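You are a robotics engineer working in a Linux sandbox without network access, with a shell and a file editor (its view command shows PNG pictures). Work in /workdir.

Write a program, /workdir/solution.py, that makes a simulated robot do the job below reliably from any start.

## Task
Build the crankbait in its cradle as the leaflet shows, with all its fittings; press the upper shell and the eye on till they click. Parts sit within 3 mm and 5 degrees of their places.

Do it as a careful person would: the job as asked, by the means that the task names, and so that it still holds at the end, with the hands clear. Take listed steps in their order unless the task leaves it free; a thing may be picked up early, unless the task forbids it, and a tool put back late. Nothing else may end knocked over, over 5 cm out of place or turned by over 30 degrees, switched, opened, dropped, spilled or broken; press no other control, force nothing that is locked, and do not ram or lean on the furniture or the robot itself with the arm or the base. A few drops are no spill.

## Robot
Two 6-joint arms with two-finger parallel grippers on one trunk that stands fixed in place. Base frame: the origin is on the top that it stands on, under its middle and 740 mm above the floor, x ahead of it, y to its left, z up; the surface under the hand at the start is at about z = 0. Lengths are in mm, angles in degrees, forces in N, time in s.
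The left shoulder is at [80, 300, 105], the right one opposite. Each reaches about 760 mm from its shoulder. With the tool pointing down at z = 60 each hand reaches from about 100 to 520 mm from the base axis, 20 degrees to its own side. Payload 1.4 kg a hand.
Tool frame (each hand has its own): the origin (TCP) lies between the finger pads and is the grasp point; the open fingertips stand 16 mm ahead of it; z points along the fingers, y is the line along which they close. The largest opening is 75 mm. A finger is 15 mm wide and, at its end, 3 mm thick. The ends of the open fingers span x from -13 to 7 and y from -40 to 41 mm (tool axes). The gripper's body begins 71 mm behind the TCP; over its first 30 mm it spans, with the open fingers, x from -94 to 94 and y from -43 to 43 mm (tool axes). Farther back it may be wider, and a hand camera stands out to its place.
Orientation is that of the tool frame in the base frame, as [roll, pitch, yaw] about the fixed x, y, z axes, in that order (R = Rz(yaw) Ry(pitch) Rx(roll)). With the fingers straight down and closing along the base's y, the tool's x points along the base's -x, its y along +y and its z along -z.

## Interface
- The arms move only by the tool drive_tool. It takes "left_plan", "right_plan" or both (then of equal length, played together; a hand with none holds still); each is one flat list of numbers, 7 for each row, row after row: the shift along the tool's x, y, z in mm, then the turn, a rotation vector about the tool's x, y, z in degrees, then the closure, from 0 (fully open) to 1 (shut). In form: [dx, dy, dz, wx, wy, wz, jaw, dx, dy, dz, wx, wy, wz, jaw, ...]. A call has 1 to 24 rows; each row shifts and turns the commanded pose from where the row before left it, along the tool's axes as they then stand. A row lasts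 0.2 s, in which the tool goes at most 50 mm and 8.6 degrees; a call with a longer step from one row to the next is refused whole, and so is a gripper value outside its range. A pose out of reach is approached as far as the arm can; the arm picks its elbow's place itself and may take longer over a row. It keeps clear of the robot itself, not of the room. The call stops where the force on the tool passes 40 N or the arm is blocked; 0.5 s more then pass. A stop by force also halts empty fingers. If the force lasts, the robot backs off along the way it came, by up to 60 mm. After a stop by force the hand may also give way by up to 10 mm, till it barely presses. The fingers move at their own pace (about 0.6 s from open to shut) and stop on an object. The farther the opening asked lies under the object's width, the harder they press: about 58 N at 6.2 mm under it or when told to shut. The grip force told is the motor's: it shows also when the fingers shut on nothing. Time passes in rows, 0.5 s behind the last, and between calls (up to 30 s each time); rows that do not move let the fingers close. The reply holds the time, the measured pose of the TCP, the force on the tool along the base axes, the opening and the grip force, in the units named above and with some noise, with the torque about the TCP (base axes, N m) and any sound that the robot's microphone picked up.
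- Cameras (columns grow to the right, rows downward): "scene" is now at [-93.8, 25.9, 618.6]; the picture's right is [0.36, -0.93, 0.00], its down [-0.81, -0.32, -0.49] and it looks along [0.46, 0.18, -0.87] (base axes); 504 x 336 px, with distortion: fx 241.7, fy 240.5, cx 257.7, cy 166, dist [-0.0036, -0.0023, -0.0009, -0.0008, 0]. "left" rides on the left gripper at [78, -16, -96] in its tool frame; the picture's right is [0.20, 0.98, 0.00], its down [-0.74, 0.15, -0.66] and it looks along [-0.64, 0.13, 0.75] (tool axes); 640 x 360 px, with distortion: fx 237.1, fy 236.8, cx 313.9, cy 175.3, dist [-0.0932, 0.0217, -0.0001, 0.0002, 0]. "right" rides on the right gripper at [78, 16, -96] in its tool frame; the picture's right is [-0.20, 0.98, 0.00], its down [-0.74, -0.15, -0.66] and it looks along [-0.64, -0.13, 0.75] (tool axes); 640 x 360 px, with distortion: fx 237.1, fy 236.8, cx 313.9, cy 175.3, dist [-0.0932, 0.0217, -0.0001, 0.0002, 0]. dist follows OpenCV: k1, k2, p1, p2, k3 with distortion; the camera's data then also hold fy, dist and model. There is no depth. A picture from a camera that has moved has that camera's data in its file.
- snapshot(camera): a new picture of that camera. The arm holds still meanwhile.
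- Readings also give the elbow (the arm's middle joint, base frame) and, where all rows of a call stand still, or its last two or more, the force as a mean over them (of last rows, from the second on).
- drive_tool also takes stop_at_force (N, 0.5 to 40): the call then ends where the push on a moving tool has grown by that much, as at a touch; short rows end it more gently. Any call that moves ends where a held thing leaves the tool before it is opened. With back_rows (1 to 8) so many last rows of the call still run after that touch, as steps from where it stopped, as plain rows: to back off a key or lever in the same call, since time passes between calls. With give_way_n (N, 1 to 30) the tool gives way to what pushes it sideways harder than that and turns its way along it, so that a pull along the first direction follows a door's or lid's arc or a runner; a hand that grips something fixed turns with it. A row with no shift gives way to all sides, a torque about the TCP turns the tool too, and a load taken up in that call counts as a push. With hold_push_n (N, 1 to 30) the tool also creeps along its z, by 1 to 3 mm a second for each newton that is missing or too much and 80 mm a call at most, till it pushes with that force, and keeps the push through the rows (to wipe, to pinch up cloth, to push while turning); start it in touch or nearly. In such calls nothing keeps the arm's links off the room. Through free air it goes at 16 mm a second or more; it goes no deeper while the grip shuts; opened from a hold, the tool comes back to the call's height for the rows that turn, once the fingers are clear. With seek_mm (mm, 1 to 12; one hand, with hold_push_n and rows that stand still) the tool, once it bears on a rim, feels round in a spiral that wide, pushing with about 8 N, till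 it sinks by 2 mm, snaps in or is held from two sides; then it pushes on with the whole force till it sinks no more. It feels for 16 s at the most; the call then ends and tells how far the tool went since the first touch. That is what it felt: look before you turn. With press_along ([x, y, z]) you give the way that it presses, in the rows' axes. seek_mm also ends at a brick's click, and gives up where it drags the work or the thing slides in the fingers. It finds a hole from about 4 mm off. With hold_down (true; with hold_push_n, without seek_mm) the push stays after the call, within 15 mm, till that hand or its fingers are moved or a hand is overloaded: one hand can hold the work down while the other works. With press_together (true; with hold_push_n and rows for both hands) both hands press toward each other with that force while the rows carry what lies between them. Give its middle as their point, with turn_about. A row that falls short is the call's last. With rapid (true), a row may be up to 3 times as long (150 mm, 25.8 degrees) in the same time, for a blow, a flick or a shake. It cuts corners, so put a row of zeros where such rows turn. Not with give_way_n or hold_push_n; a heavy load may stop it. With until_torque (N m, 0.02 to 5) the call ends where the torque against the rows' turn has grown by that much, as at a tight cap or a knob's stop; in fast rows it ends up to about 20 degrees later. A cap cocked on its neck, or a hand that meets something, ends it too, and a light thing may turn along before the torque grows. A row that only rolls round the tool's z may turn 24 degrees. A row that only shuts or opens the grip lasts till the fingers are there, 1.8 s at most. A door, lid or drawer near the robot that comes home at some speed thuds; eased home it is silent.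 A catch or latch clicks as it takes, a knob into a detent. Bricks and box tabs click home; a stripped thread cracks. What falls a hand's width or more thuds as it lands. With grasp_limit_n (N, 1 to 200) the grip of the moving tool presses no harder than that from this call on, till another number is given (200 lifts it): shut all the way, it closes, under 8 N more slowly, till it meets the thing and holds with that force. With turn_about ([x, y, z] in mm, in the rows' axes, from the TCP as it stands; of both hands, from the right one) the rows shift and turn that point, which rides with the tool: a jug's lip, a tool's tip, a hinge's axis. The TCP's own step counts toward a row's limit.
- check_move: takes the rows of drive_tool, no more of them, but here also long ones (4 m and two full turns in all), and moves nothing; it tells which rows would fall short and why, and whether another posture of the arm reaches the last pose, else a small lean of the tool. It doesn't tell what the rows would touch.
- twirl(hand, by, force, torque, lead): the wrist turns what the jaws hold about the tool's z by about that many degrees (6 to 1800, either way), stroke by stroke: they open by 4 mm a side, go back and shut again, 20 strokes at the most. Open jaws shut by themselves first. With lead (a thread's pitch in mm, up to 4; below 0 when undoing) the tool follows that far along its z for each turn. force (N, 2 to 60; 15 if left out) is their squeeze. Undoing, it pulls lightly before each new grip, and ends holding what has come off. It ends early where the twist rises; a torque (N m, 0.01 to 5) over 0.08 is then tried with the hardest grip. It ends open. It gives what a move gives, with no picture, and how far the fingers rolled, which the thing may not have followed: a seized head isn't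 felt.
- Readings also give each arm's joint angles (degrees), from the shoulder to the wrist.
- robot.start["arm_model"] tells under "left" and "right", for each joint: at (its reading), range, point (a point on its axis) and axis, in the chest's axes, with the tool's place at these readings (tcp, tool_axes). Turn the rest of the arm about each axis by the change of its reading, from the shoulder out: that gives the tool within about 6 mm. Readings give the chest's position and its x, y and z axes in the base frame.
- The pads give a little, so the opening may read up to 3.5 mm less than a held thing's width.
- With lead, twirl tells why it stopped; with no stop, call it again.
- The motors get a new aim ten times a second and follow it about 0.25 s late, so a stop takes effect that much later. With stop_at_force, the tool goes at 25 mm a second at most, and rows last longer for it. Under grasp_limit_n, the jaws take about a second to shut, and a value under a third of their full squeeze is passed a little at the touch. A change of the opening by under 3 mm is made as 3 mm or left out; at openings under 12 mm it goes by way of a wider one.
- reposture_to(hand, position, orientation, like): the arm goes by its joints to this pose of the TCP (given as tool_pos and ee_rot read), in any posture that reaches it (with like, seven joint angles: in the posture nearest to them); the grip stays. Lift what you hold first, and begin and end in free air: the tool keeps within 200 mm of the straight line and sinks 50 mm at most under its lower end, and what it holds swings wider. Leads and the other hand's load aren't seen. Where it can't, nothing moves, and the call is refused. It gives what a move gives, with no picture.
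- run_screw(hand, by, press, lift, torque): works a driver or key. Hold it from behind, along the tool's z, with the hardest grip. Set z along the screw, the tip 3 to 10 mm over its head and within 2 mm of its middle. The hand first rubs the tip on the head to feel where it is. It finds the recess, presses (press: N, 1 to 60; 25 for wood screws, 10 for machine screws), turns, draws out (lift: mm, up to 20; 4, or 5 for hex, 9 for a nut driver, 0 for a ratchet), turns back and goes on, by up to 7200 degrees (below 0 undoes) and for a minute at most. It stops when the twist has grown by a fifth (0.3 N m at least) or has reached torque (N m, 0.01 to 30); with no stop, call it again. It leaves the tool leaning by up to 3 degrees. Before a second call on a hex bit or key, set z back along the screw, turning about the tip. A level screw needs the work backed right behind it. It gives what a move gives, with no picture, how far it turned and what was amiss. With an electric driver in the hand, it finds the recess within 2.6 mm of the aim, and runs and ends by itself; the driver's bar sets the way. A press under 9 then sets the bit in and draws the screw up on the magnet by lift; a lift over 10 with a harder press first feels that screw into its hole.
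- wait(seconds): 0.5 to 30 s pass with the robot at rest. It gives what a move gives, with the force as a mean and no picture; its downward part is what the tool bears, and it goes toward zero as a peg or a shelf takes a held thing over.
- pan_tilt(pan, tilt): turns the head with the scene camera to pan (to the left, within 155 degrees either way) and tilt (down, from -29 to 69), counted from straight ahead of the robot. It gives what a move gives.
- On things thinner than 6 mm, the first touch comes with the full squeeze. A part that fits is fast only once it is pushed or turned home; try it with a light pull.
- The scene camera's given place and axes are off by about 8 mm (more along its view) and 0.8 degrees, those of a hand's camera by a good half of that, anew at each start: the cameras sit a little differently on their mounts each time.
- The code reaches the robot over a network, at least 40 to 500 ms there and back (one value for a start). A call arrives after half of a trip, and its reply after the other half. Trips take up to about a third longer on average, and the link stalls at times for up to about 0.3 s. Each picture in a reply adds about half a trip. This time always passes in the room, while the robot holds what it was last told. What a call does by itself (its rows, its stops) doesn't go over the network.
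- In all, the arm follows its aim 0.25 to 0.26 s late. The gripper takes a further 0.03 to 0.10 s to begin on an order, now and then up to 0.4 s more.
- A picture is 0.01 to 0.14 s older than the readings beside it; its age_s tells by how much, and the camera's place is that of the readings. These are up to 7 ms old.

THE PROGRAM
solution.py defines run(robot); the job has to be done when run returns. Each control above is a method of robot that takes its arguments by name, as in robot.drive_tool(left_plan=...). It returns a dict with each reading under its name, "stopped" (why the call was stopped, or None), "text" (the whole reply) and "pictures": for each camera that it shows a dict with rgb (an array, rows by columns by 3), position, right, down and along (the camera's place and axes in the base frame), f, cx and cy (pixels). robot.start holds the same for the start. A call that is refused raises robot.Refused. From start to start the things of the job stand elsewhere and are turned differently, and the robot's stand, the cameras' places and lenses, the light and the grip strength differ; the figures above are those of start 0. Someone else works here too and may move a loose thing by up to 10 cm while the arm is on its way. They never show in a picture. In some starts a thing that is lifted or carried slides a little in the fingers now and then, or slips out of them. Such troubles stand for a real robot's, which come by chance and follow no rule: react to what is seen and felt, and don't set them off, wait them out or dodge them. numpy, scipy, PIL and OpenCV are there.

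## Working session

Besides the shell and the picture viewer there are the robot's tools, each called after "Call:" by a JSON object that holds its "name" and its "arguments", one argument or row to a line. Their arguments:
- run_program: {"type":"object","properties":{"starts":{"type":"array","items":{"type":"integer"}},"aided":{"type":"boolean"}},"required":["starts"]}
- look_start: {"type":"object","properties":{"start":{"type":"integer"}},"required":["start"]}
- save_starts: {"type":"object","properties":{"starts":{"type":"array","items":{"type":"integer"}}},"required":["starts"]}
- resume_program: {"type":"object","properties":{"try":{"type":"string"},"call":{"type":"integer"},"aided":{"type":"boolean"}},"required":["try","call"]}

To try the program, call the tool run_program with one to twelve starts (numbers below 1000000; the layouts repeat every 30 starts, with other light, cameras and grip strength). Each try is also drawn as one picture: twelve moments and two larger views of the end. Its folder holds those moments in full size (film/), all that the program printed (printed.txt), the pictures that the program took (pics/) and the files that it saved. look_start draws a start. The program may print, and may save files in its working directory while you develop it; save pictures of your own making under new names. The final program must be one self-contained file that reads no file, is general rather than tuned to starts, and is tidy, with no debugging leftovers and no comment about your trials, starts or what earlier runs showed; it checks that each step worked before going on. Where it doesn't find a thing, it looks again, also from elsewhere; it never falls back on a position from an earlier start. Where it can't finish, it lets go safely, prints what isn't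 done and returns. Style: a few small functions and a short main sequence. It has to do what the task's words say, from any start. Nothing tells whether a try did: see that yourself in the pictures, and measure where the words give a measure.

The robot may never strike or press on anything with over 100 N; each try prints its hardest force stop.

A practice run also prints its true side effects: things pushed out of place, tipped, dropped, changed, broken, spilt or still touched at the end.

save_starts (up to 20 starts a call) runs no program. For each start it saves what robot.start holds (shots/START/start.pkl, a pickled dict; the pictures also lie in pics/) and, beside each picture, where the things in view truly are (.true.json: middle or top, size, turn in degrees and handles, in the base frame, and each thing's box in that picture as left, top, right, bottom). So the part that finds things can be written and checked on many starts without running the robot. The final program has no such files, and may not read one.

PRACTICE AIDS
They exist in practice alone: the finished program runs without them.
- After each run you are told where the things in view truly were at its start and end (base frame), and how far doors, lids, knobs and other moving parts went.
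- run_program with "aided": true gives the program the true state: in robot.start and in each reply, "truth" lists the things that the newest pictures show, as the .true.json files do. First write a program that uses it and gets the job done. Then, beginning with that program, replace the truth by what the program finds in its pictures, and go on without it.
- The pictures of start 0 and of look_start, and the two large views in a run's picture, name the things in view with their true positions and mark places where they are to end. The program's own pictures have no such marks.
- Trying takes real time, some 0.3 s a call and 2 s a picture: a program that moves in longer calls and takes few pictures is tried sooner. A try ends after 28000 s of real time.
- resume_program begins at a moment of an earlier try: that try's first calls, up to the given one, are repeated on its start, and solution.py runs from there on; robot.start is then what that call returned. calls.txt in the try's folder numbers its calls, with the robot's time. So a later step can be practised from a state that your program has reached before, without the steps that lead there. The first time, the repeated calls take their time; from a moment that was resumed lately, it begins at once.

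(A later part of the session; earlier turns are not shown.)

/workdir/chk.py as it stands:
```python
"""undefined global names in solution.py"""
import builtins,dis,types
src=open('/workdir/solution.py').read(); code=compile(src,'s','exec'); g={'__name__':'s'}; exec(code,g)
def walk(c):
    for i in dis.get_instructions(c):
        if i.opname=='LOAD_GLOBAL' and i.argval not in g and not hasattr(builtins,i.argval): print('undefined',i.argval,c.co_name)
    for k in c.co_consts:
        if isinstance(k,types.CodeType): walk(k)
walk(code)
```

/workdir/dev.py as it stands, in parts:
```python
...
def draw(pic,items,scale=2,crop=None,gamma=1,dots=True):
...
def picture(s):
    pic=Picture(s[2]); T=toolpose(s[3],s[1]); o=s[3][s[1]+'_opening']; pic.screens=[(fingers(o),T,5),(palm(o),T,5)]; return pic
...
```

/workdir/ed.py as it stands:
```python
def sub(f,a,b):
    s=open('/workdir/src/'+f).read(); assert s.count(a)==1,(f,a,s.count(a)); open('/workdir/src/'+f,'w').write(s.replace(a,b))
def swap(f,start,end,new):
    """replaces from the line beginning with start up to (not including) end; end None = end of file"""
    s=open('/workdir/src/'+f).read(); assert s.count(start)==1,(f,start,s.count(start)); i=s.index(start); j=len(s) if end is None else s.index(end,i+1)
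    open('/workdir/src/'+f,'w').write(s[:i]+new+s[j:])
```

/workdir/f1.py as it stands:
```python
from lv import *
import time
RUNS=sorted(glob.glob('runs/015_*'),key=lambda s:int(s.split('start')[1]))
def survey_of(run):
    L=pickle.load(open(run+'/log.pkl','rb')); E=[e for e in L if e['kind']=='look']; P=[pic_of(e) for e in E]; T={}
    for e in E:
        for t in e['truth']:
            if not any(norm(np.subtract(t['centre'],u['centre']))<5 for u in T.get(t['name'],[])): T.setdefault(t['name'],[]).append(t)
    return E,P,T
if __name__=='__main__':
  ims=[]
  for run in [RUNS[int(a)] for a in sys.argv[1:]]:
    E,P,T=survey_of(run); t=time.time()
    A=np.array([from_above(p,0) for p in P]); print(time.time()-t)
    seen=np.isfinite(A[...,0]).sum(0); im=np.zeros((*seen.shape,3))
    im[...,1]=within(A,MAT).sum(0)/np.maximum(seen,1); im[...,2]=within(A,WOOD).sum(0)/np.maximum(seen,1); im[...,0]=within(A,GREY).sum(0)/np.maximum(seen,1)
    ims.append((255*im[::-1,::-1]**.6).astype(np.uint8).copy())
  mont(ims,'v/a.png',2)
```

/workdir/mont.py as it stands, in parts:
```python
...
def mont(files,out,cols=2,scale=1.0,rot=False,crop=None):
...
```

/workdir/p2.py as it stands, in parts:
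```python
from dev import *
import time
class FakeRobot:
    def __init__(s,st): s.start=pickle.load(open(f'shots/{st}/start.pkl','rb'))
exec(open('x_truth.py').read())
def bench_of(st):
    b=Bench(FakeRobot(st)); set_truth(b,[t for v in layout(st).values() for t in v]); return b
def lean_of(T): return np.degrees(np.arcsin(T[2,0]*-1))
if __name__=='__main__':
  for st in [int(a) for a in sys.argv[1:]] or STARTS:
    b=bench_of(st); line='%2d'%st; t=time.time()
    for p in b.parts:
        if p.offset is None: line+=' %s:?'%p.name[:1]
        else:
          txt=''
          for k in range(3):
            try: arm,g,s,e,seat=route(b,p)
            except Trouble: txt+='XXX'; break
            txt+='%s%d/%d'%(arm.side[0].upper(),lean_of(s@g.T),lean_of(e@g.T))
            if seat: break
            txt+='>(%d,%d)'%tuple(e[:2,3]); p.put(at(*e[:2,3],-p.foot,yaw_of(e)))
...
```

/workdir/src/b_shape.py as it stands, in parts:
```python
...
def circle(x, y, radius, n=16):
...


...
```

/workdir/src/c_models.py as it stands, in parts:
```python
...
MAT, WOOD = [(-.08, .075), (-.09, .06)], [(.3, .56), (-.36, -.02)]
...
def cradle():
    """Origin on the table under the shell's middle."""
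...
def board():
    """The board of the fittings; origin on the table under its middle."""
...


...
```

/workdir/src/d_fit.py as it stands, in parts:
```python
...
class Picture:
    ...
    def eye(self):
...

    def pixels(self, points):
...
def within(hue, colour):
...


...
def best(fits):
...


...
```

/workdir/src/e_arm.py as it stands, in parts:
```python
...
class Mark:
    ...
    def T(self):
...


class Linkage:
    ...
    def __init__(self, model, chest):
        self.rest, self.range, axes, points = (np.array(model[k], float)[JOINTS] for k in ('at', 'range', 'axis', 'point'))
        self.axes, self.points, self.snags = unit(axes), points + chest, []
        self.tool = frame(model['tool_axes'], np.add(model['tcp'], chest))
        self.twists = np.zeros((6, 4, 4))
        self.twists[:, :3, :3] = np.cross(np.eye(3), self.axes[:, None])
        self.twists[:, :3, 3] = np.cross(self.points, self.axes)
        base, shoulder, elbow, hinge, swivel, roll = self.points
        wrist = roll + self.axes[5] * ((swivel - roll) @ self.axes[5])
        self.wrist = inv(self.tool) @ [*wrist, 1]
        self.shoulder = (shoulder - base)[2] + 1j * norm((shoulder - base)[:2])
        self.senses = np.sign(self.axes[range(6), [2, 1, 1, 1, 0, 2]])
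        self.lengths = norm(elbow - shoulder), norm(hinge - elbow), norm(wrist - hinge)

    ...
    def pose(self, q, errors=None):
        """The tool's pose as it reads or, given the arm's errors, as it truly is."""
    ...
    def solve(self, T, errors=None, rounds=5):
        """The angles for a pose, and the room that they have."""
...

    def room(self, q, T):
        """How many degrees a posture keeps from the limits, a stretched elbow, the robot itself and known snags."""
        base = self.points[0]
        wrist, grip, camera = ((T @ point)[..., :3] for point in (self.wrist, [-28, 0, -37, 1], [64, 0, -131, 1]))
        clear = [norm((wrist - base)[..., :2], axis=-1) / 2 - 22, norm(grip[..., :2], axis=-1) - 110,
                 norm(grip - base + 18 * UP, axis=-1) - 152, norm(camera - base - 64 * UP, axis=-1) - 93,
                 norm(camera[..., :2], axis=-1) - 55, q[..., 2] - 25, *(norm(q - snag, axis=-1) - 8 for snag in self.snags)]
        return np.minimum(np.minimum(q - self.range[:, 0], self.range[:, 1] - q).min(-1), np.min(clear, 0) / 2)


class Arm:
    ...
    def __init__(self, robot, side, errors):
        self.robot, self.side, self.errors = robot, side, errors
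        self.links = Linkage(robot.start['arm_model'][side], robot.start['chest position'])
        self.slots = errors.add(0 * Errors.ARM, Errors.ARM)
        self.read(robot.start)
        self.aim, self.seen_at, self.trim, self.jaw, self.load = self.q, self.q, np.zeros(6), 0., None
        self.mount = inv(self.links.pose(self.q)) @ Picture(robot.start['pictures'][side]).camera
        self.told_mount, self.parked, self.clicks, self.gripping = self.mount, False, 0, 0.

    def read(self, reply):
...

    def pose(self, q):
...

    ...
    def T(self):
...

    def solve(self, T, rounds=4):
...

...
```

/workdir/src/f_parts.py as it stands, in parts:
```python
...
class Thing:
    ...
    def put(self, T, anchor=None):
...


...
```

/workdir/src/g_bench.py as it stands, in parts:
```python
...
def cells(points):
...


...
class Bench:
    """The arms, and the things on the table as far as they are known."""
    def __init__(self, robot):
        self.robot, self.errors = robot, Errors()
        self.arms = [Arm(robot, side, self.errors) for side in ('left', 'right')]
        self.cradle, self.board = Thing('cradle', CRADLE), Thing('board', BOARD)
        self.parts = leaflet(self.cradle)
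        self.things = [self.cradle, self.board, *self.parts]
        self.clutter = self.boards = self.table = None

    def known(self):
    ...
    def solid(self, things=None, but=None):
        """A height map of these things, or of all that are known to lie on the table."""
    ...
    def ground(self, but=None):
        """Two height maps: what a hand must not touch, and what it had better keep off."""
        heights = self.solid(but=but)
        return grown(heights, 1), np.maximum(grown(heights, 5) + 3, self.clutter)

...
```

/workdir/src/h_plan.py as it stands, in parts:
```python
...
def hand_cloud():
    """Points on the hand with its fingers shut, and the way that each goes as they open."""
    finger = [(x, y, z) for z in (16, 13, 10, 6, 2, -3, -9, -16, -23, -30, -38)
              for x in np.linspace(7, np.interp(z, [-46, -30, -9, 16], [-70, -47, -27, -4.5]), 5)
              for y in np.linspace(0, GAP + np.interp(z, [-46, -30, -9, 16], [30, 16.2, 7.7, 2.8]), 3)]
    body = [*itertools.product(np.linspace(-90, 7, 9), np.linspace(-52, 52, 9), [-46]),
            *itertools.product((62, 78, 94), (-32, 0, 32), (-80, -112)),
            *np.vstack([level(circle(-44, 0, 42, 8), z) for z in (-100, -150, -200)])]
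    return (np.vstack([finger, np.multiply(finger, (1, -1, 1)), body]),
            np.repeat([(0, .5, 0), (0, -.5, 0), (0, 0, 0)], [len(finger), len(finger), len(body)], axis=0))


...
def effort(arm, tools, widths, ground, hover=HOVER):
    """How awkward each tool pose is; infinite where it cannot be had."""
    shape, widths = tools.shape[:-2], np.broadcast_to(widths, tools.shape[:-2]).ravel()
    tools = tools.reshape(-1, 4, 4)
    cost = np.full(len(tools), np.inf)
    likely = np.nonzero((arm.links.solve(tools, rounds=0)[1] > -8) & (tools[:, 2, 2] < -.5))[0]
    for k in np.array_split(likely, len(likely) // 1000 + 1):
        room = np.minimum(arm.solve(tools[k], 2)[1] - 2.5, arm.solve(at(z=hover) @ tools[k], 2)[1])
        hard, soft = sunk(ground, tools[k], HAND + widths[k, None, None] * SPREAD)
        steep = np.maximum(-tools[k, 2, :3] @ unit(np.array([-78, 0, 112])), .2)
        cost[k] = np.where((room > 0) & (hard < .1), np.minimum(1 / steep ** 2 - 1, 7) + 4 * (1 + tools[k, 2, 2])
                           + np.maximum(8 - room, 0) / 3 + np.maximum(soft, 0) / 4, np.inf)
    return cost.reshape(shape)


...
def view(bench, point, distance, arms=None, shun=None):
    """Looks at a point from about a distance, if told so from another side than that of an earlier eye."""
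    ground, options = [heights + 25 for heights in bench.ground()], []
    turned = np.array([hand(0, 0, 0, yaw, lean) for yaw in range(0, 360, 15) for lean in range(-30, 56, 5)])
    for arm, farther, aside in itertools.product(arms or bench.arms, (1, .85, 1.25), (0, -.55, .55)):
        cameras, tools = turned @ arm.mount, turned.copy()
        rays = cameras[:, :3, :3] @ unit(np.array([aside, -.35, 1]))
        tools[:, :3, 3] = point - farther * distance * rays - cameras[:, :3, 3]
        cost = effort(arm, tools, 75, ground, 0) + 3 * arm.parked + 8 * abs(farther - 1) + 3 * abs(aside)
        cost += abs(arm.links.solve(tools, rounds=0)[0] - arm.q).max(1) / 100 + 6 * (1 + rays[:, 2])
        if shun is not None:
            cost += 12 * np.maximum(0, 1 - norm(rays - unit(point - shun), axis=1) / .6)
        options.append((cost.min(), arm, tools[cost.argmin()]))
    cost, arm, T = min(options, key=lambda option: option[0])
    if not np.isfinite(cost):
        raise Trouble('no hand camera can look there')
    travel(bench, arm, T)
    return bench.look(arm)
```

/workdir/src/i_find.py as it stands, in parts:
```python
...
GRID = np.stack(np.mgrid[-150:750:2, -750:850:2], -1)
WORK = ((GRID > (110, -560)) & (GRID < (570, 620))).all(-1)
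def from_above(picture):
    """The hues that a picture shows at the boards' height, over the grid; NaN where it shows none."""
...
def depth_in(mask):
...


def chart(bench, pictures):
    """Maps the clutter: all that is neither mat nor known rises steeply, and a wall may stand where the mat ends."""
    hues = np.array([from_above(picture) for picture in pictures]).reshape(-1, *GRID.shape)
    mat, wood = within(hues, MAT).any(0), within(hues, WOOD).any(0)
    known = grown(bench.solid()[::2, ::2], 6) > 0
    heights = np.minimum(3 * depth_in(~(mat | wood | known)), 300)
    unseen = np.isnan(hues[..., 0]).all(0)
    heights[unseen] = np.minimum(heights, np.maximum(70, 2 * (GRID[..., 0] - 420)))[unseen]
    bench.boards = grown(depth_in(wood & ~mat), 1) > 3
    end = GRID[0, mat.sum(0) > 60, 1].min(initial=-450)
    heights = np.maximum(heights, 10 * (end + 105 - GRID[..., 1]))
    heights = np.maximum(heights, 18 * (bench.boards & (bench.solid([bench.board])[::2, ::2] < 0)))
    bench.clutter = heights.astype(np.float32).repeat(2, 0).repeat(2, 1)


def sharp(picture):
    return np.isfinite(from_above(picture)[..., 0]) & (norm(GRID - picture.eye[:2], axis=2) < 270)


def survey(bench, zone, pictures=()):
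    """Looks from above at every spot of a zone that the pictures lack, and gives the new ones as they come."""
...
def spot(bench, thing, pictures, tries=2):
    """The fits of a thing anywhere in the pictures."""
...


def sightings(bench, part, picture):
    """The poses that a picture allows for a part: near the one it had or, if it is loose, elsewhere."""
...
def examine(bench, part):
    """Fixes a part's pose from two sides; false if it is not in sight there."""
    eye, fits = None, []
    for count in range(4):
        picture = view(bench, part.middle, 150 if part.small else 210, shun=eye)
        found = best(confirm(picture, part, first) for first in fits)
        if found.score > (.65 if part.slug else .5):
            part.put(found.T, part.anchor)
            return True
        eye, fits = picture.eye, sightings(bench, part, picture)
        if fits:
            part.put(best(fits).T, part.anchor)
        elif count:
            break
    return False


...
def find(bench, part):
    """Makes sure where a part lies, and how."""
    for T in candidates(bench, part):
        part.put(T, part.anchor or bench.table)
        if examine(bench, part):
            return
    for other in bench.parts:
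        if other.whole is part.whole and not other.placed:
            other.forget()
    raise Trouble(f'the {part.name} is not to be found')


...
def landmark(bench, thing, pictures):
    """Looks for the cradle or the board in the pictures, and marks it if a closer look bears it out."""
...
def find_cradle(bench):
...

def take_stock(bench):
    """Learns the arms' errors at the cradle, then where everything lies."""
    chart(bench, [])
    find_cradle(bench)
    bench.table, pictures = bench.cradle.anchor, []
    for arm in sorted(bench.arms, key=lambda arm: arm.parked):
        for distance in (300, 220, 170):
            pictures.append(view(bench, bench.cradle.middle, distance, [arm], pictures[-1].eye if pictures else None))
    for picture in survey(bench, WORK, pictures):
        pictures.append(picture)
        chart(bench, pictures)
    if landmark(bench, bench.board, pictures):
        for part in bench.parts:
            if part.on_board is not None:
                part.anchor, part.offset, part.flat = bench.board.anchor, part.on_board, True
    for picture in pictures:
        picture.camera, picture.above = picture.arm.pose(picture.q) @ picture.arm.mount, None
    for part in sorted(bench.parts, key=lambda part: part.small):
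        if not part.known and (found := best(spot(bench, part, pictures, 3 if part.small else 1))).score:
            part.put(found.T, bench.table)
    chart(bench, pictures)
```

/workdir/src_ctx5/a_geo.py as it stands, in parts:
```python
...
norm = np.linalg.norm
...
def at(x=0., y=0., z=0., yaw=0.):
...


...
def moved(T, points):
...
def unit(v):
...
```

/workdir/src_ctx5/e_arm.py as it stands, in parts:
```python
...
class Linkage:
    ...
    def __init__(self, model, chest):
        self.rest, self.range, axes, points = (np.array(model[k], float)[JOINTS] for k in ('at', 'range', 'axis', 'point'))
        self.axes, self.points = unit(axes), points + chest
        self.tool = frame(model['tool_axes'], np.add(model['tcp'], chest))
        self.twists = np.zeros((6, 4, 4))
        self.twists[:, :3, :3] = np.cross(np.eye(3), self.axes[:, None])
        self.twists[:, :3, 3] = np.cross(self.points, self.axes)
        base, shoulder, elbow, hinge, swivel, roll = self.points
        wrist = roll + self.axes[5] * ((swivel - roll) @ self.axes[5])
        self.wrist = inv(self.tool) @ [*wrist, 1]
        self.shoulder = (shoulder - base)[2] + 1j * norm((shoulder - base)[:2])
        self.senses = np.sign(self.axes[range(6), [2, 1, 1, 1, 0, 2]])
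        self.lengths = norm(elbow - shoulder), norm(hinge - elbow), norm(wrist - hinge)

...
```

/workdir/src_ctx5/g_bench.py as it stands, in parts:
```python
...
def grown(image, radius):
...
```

View /workdir/v/a.png

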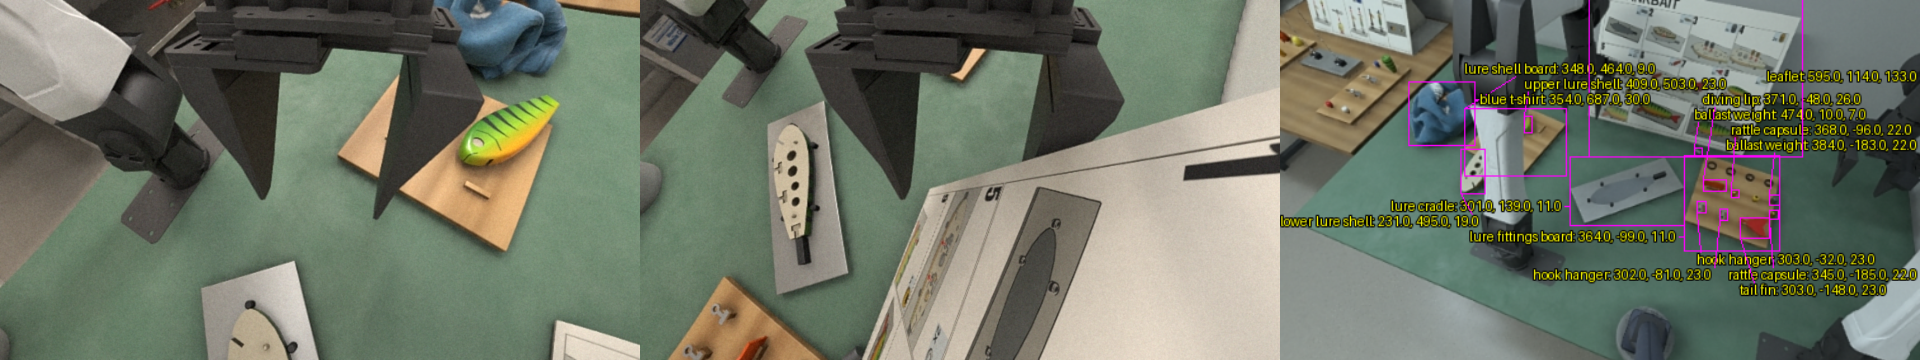

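```bash
cd /workdir && python3 - <<'E'
from ed import *
swap('i_find.py','def chart(bench, pictures):','def sharp','''def chart(bench, pictures):
    """Maps the clutter: all that is neither mat nor known rises steeply, and a wall may stand where the mat ends."""
    hues = np.array([from_above(picture) for picture in pictures]).reshape(-1, *GRID.shape)
    mat, wood = within(hues, MAT).any(0), within(hues, WOOD).any(0)
    known = grown(bench.solid()[::2, ::2], 6) > 0
    heights = np.minimum(3 * depth_in(~(mat | wood | known)), 300)
    unseen = np.isnan(hues[..., 0]).all(0)
    heights[unseen] = np.minimum(heights, np.maximum(70, 3 * (GRID[..., 0] - 420)))[unseen]
    leaflet = np.where((heights > 40) & (GRID[..., 0] > 440), heights, 0)
    heights = np.maximum(heights, cv2.dilate(leaflet, np.ones((1, 101))))
    bench.boards = grown(depth_in(wood & ~mat), 1) > 3
    heights = np.maximum(heights, 18 * (bench.boards & (bench.solid([bench.board])[::2, ::2] < 0)))
    wall = 10 * (GRID[0, mat.sum(0) > 60, 1].min(initial=-450) - GRID[..., 1])
    bench.clutter = np.float32([np.maximum(.75 * heights - 22, wall + 400), np.maximum(heights, wall + 1050)]).repeat(2, 1).repeat(2, 2)


''')
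sub('g_bench.py','return grown(heights, 1), np.maximum(grown(heights, 5) + 3, self.clutter)','return np.maximum([grown(heights, 1), grown(heights, 5) + 3], self.clutter)')
sub('h_plan.py','ground, options = [heights + 25 for heights in bench.ground()], []','ground, options = [bench.ground()[1] + margin for margin in (10, 50)], []')
sub('h_plan.py','for z in (-100, -150, -200)])]','for z in (-100, -150, -200, -250)])]')
# snags
sub('e_arm.py','self.axes, self.points, self.snags = unit(axes), points + chest, []','self.axes, self.points = unit(axes), points + chest')
sub('e_arm.py',', q[..., 2] - 25, *(norm(q - snag, axis=-1) - 8 for snag in self.snags)]',', q[..., 2] - 25]')
sub('e_arm.py','a stretched elbow, the robot itself and known snags.','a stretched elbow and the robot itself.')
sub('e_arm.py','self.told_mount, self.parked, self.clicks, self.gripping = self.mount, False, 0, 0.','self.told_mount, self.parked, self.clicks, self.gripping, self.snags = self.mount, False, 0, 0., []')
sub('h_plan.py','''        room = np.minimum(arm.solve(tools[k], 2)[1] - 2.5, arm.solve(at(z=hover) @ tools[k], 2)[1])
''','''        q, room = arm.solve(tools[k], 2)
        room = np.minimum(room - 2.5, arm.solve(at(z=hover) @ tools[k], 2)[1]) if hover else room - 2.5
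''')
sub('h_plan.py','''+ np.maximum(soft, 0) / 4, np.inf)
''','''+ np.maximum(soft, 0) / 4, np.inf)
        cost[k] += sum(np.maximum(0, 6 - norm(q - snag, axis=1) / 5) for snag in arm.snags)
''')
sub('i_find.py','''        eye, fits = picture.eye, sightings(bench, part, picture)
        if fits:
            part.put(best(fits).T, part.anchor)
''','''        eye, aim, fits = picture.eye, part.middle, sightings(bench, part, picture)
        if fits:
            part.put(best(fits).T, part.anchor)
            fits = fits if norm(part.middle - aim) < 50 else []
''')
s=open('x_truth.py').read()
s=s.rstrip()+"\n    b.clutter=np.float32([.75*b.clutter-22,b.clutter])\n"; open('x_truth.py','w').write(s)
E
cat > f3.py <<'E'
from f1 import *
from p2 import FakeRobot
ims=[]
for run in RUNS:
    st=int(run.split('start')[1]); E,P,T=survey_of(run); b=Bench(FakeRobot(st))
    for p in P: p.screens=p.screens[:2]
    chart(b,P); t=[t for t in T['leaflet'] if t['centre'][1]<700][0]
    g=np.mgrid[-210:211:10,0:135:6].reshape(2,-1).T; pts=moved(at(*t['centre'][:2],0,t['yaw']),np.c_[g[:,0],g[:,1]-96,g[:,1]*2.])
    pts=pts[pts[:,0]<620]; d=pts[:,2]-b.clutter[:,cells(pts)[0],cells(pts)[1]]
    hues=np.array([from_above(p) for p in P]); mat=within(hues,MAT).any(0)
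    print(st,'leaflet over hard %d soft %d'%tuple(d.max(1)),'median',np.median(d,axis=1).round(),'end',GRID[0,mat.sum(0)>60,1].min(),'min y',min(t['centre'][1] for k,v in T.items() for t in v if k.startswith(('ballast','rattle','tail'))))
    im=np.dstack([np.clip(x,0,255) for x in(b.clutter[1]*6,b.clutter[1],b.clutter[0])]).astype(np.uint8); im[cells(pts)]=0; im=cv2.erode(im,np.ones((3,3)))
    ims.append(im[::-4,::-4].copy())
mont(ims,'v/a.png',3)
E
python3 f3.py 2>&1 | head -20
```

```text
0 leaflet over hard 220 soft 180 median [66. 18.] end -484 min y -185.0
1 leaflet over hard 160 soft 132 median [87. 53.] end -540 min y -420.0
2 leaflet over hard 195 soft 151 median [79. 32.] end -484 min y -188.0
3 leaflet over hard 178 soft 155 median [77. 42.] end -498 min y -390.0
5 leaflet over hard 178 soft 140 median [80. 46.] end -480 min y -161.0
6 leaflet over hard 173 soft 126 median [78. 35.] end -574 min y -468.0
8 leaflet over hard 147 soft 103 median [45.  0.] end -482 min y -182.0
11 leaflet over hard 123 soft 75 median [ 35. -14.] end -180 min y -153.0
14 leaflet over hard 247 soft 212 median [82. 40.] end -484 min y -155.0
17 leaflet over hard 125 soft 84 median [69. 30.] end -566 min y -490.0
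21 leaflet over hard 224 soft 182 median [88. 48.] end -486 min y -189.0
28 leaflet over hard 143 soft 105 median [45. 12.] end -484 min y -198.0
```

View /workdir/v/a.png

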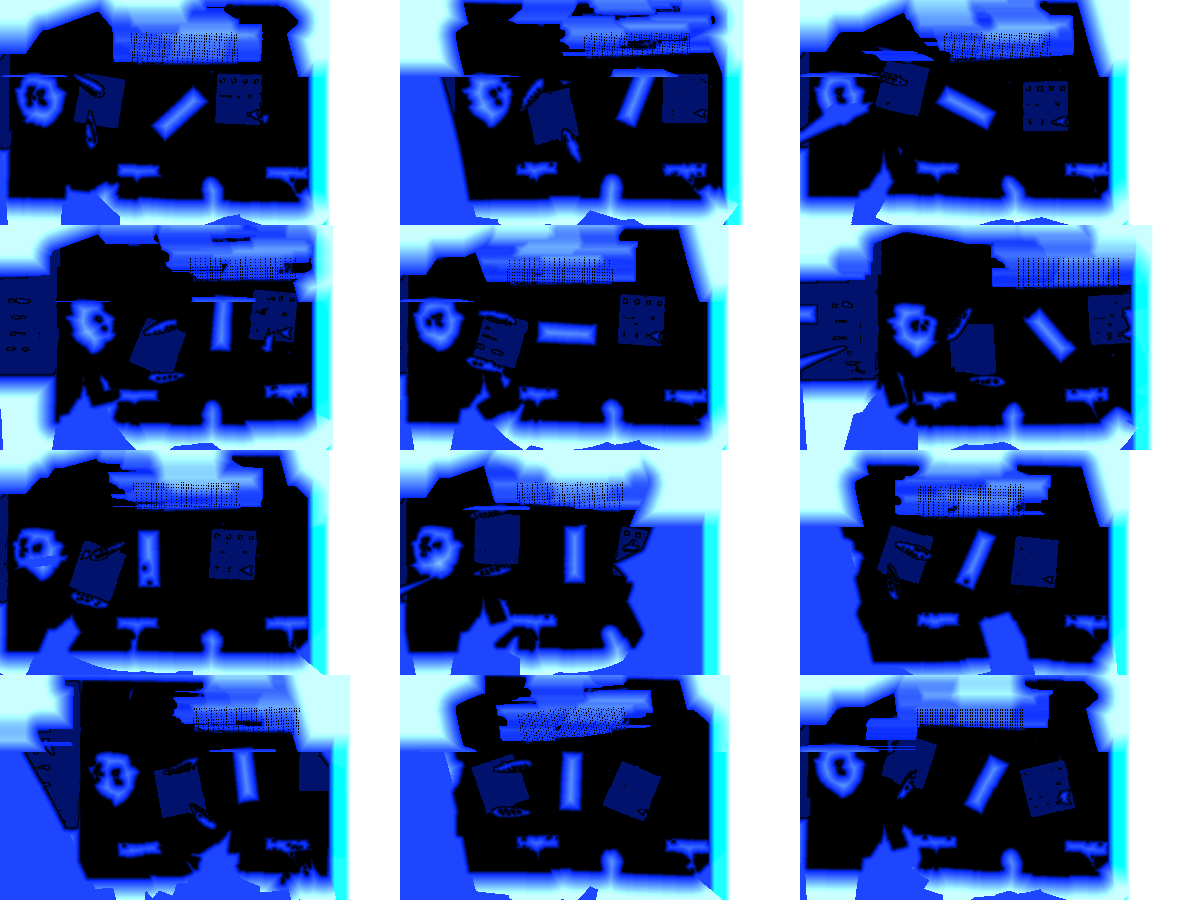

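```bash
cd /workdir && python3 - <<'E'
from ed import *
swap('i_find.py','def chart(bench, pictures):','def sharp','''def chart(bench):
    """Maps the clutter, once as it must be kept off and once with room to spare.

    All that is neither mat nor known rises steeply, the leaflet leans back from
    its long foot, and a wall may stand where the mat ends.
    """
    hues = np.array([from_above(picture) for picture in bench.pictures]).reshape(-1, *GRID.shape)
    mat, wood = within(hues, MAT).any(0), within(hues, WOOD).any(0)
    bench.explained = bench.explained | (grown(bench.solid()[::2, ::2], 6) > 0)
    odd = ~(mat | wood | bench.explained)
    heights = np.minimum(3 * depth_in(odd), np.where(np.isnan(hues[..., 0]).all(0), 70, 130))
    foot = (cv2.blur(np.float32(odd), (61, 3)) > .8) & (GRID[..., 0] > 410)
    leaflet = cv2.dilate(np.uint8(np.maximum.accumulate(foot)), np.ones((5, 81)))
    bench.boards = grown(depth_in(wood & ~mat), 1) > 3
    rails = 18 * (bench.boards & (bench.solid([bench.board])[::2, ::2] < 0))
    heights = np.max([heights, rails, np.minimum(5.5 * np.cumsum(leaflet, 0), 380)], 0)
    wall = 10 * (GRID[0, mat.sum(0) > 60, 1].min(initial=-450) - GRID[..., 1])
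    clutter = [np.maximum(.8 * heights - 20, wall + 400), np.maximum(heights, wall + 1050)]
    bench.clutter = np.float32(clutter).repeat(2, 1).repeat(2, 2)


''')
sub('g_bench.py','self.clutter = self.boards = self.table = None','self.clutter = self.boards = self.table = None\n        self.pictures, self.explained = [], False')
swap('i_find.py','def take_stock(bench):',None,'''def take_stock(bench):
    """Learns the arms' errors at the cradle, then where everything lies."""
    chart(bench)
    find_cradle(bench)
    bench.table, pictures = bench.cradle.anchor, bench.pictures
    for arm in sorted(bench.arms, key=lambda arm: arm.parked):
        for distance in (300, 220, 170):
            pictures.append(view(bench, bench.cradle.middle, distance, [arm], pictures[-1].eye if pictures else None))
            chart(bench)
    for picture in survey(bench, WORK, pictures):
        pictures.append(picture)
        chart(bench)
    if landmark(bench, bench.board, pictures):
        for part in bench.parts:
            if part.on_board is not None:
                part.anchor, part.offset, part.flat = bench.board.anchor, part.on_board, True
    for picture in pictures:
        picture.camera, picture.above = picture.arm.pose(picture.q) @ picture.arm.mount, None
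    for part in sorted(bench.parts, key=lambda part: part.small):
        if not part.known and (found := best(spot(bench, part, pictures, 3 if part.small else 1))).score:
            part.put(found.T, bench.table)
    chart(bench)
''')
sub('i_find.py','''        if examine(bench, part):
            return
''','''        if examine(bench, part):
            return chart(bench)
''')
s=open('f3.py').read().replace("chart(b,P);","b.pictures=P; c=T['lure cradle'][0]; b.cradle.put(at(*c['centre'][:2],0,c['yaw'])@at(-12)); chart(b);"); open('f3.py','w').write(s)
E
python3 f3.py 2>&1 | head -20
python3 - <<'E'
from f1 import *
ims=[]
for run in ('015_start17','015_start6','015_start0'):
    E,P,T=survey_of(run); p=min(P,key=lambda p:p.eye[1]+300*p.camera[1,2]); im=draw(p,[],1)[::-1,::-1].copy()
    for y in range(-700,-440,20):
        for x in range(100,600,50):
            u=p.pixels(np.array([x,y,0.])).astype(int); cv2.circle(im,tuple(u.tolist()),2 if y%100==0 else 1,(0,0,255) if y%100==0 else (255,0,0),-1)
    ims.append(im[::-1,::-1].copy()); print(p.eye)
mont(ims,'v/b.png',3)
E
```

```text
0 leaflet over hard 6 soft -16 median [-19. -79.] end -484 min y -185.0
1 leaflet over hard 20 soft 0 median [ -2. -52.] end -540 min y -420.0
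2 leaflet over hard 20 soft 0 median [ -5. -58.] end -484 min y -188.0
3 leaflet over hard 74 soft 49 median [ 19. -22.] end -498 min y -390.0
5 leaflet over hard 15 soft -5 median [ -0. -52.] end -480 min y -161.0
6 leaflet over hard 50 soft 26 median [-12. -68.] end -574 min y -468.0
8 leaflet over hard -24 soft -55 median [-38. -97.] end -482 min y -182.0
11 leaflet over hard -2 soft -27 median [-23. -78.] end -180 min y -153.0
14 leaflet over hard 56 soft 29 median [ -1. -55.] end -484 min y -155.0
17 leaflet over hard 42 soft 19 median [ -1. -47.] end -566 min y -490.0
21 leaflet over hard 116 soft 96 median [ 20. -20.] end -486 min y -189.0
28 leaflet over hard 35 soft 13 median [ 12. -30.] end -484 min y -198.0Traceback (most recent call last):
  File "<stdin>", line 4, in <module>
  File "/workdir/f1.py", line 5, in survey_of
    L=pickle.load(open(run+'/log.pkl','rb')); E=[e for e in L if e['kind']=='look']; P=[pic_of(e) for e in E]; T={}
                  ~~~~^^^^^^^^^^^^^^^^^^^^^
FileNotFoundError: [Errno 2] No such file or directory: '015_start17/log.pkl'
```

View /workdir/v/a.png

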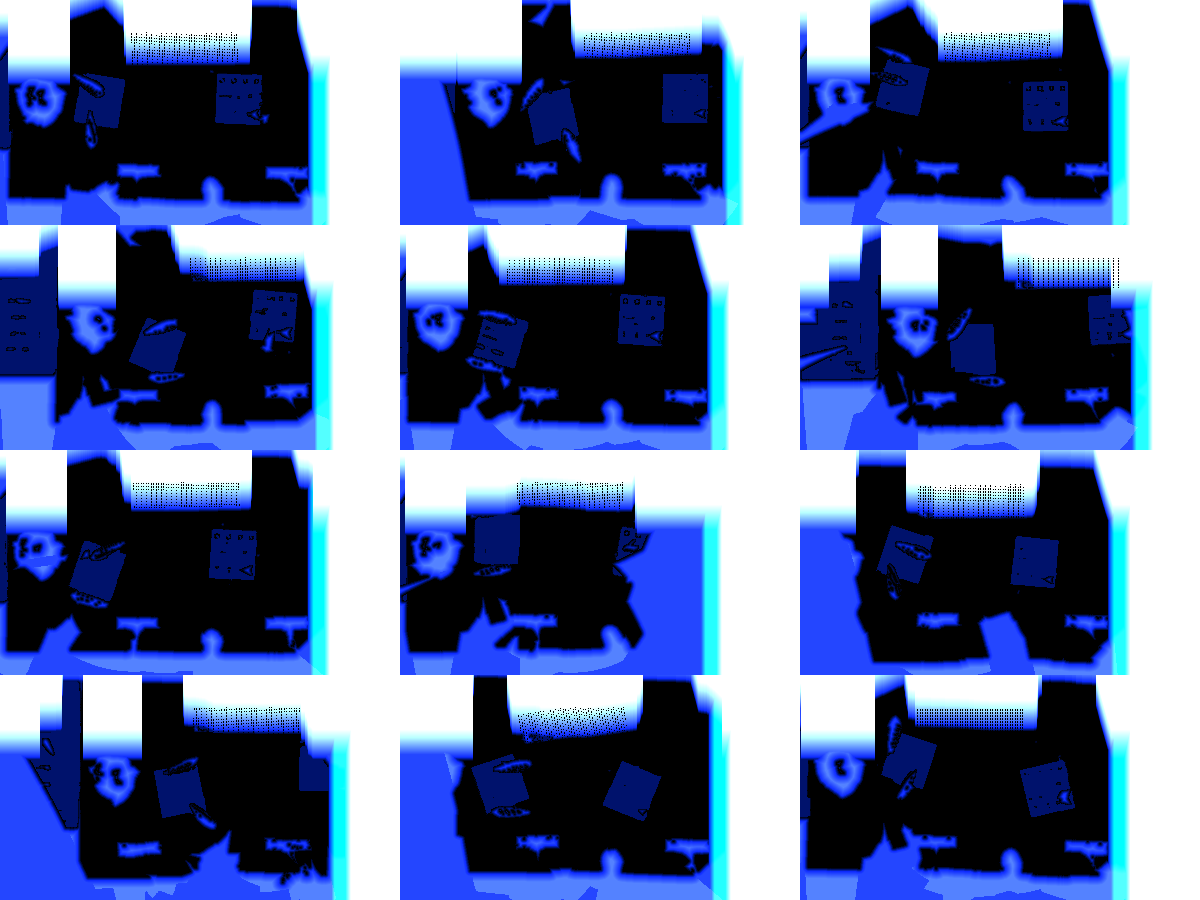

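View /workdir/v/b.png

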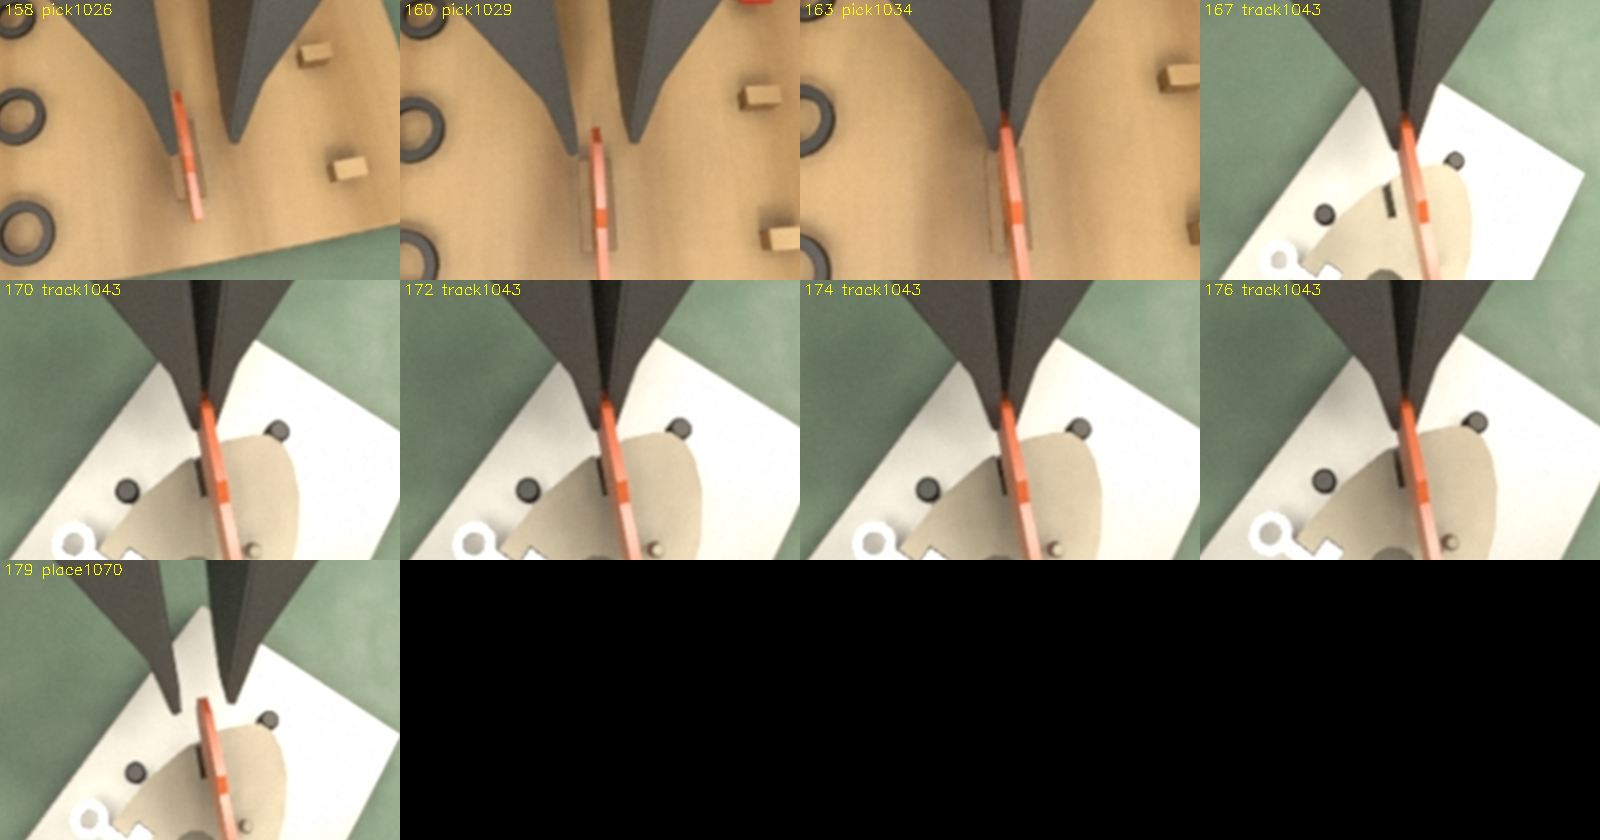

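```bash
cd /workdir; ls; wc -l src/*; cat mk.sh; cat ed.py
```

```text
ba.py
base0.py
base1.py
body.pkl
c1.py
c2.py
c3.py
c4.py
chk.py
cradle.pkl
dev.py
ds.pkl
ds.py
dv.py
ed.py
f1.py
f2.py
f3.py
geo.py
h1.py
k1.py
k2.py
k3.py
k4.py
k5.py
k6.py
k7.py
k8.py
k9.py
kin.py
ld.py
lower.pkl
lv.py
m1.py
m10.py
m2.py
m3.py
m4.py
m5.py
m6.py
m6b.py
m7.py
m8.py
m8b.py
m9.py
mk.sh
mont.py
mv.py
o1.txt
o2.txt
obs.pkl
obs2.pkl
p1.py
p2.py
p3.py
pf.py
pics
runs
shots
sl.py
solution.py
src
src_ctx5
start0
t1.py
t2.py
t3.py
t4.py
tab.py
tm.py
upper.pkl
v
w1.py
w2.py
w3.py
w4.py
w5.py
w6.py
w7.py
w8.py
x1.py
x2.py
x3.py
x4.py
x5.py
x6.py
x7.py
x_common.py
x_truth.py
   80 src/a_geo.py
   98 src/b_shape.py
  129 src/c_models.py
  209 src/d_fit.py
  229 src/e_arm.py
  115 src/f_parts.py
   93 src/g_bench.py
  151 src/h_plan.py
  256 src/i_find.py
  226 src/j_skills.py
   57 src/z_main.py
 1643 total
#!/bin/bash
# mk.sh exp.py : experiment build; mk.sh : final build
if [ -n "$1" ]; then cat src/[a-z]_*.py x_common.py "$@" > solution.py; else cat src/[a-z]_*.py > solution.py; fi
python3 -c "import ast;ast.parse(open('solution.py').read())"
python3 chk.py
def sub(f,a,b):
    s=open('/workdir/src/'+f).read(); assert s.count(a)==1,(f,a,s.count(a)); open('/workdir/src/'+f,'w').write(s.replace(a,b))
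def swap(f,start,end,new):
    """replaces from the line beginning with start up to (not including) end; end None = end of file"""
    s=open('/workdir/src/'+f).read(); assert s.count(start)==1,(f,start,s.count(start)); i=s.index(start); j=len(s) if end is None else s.index(end,i+1)
    open('/workdir/src/'+f,'w').write(s[:i]+new+s[j:])
```

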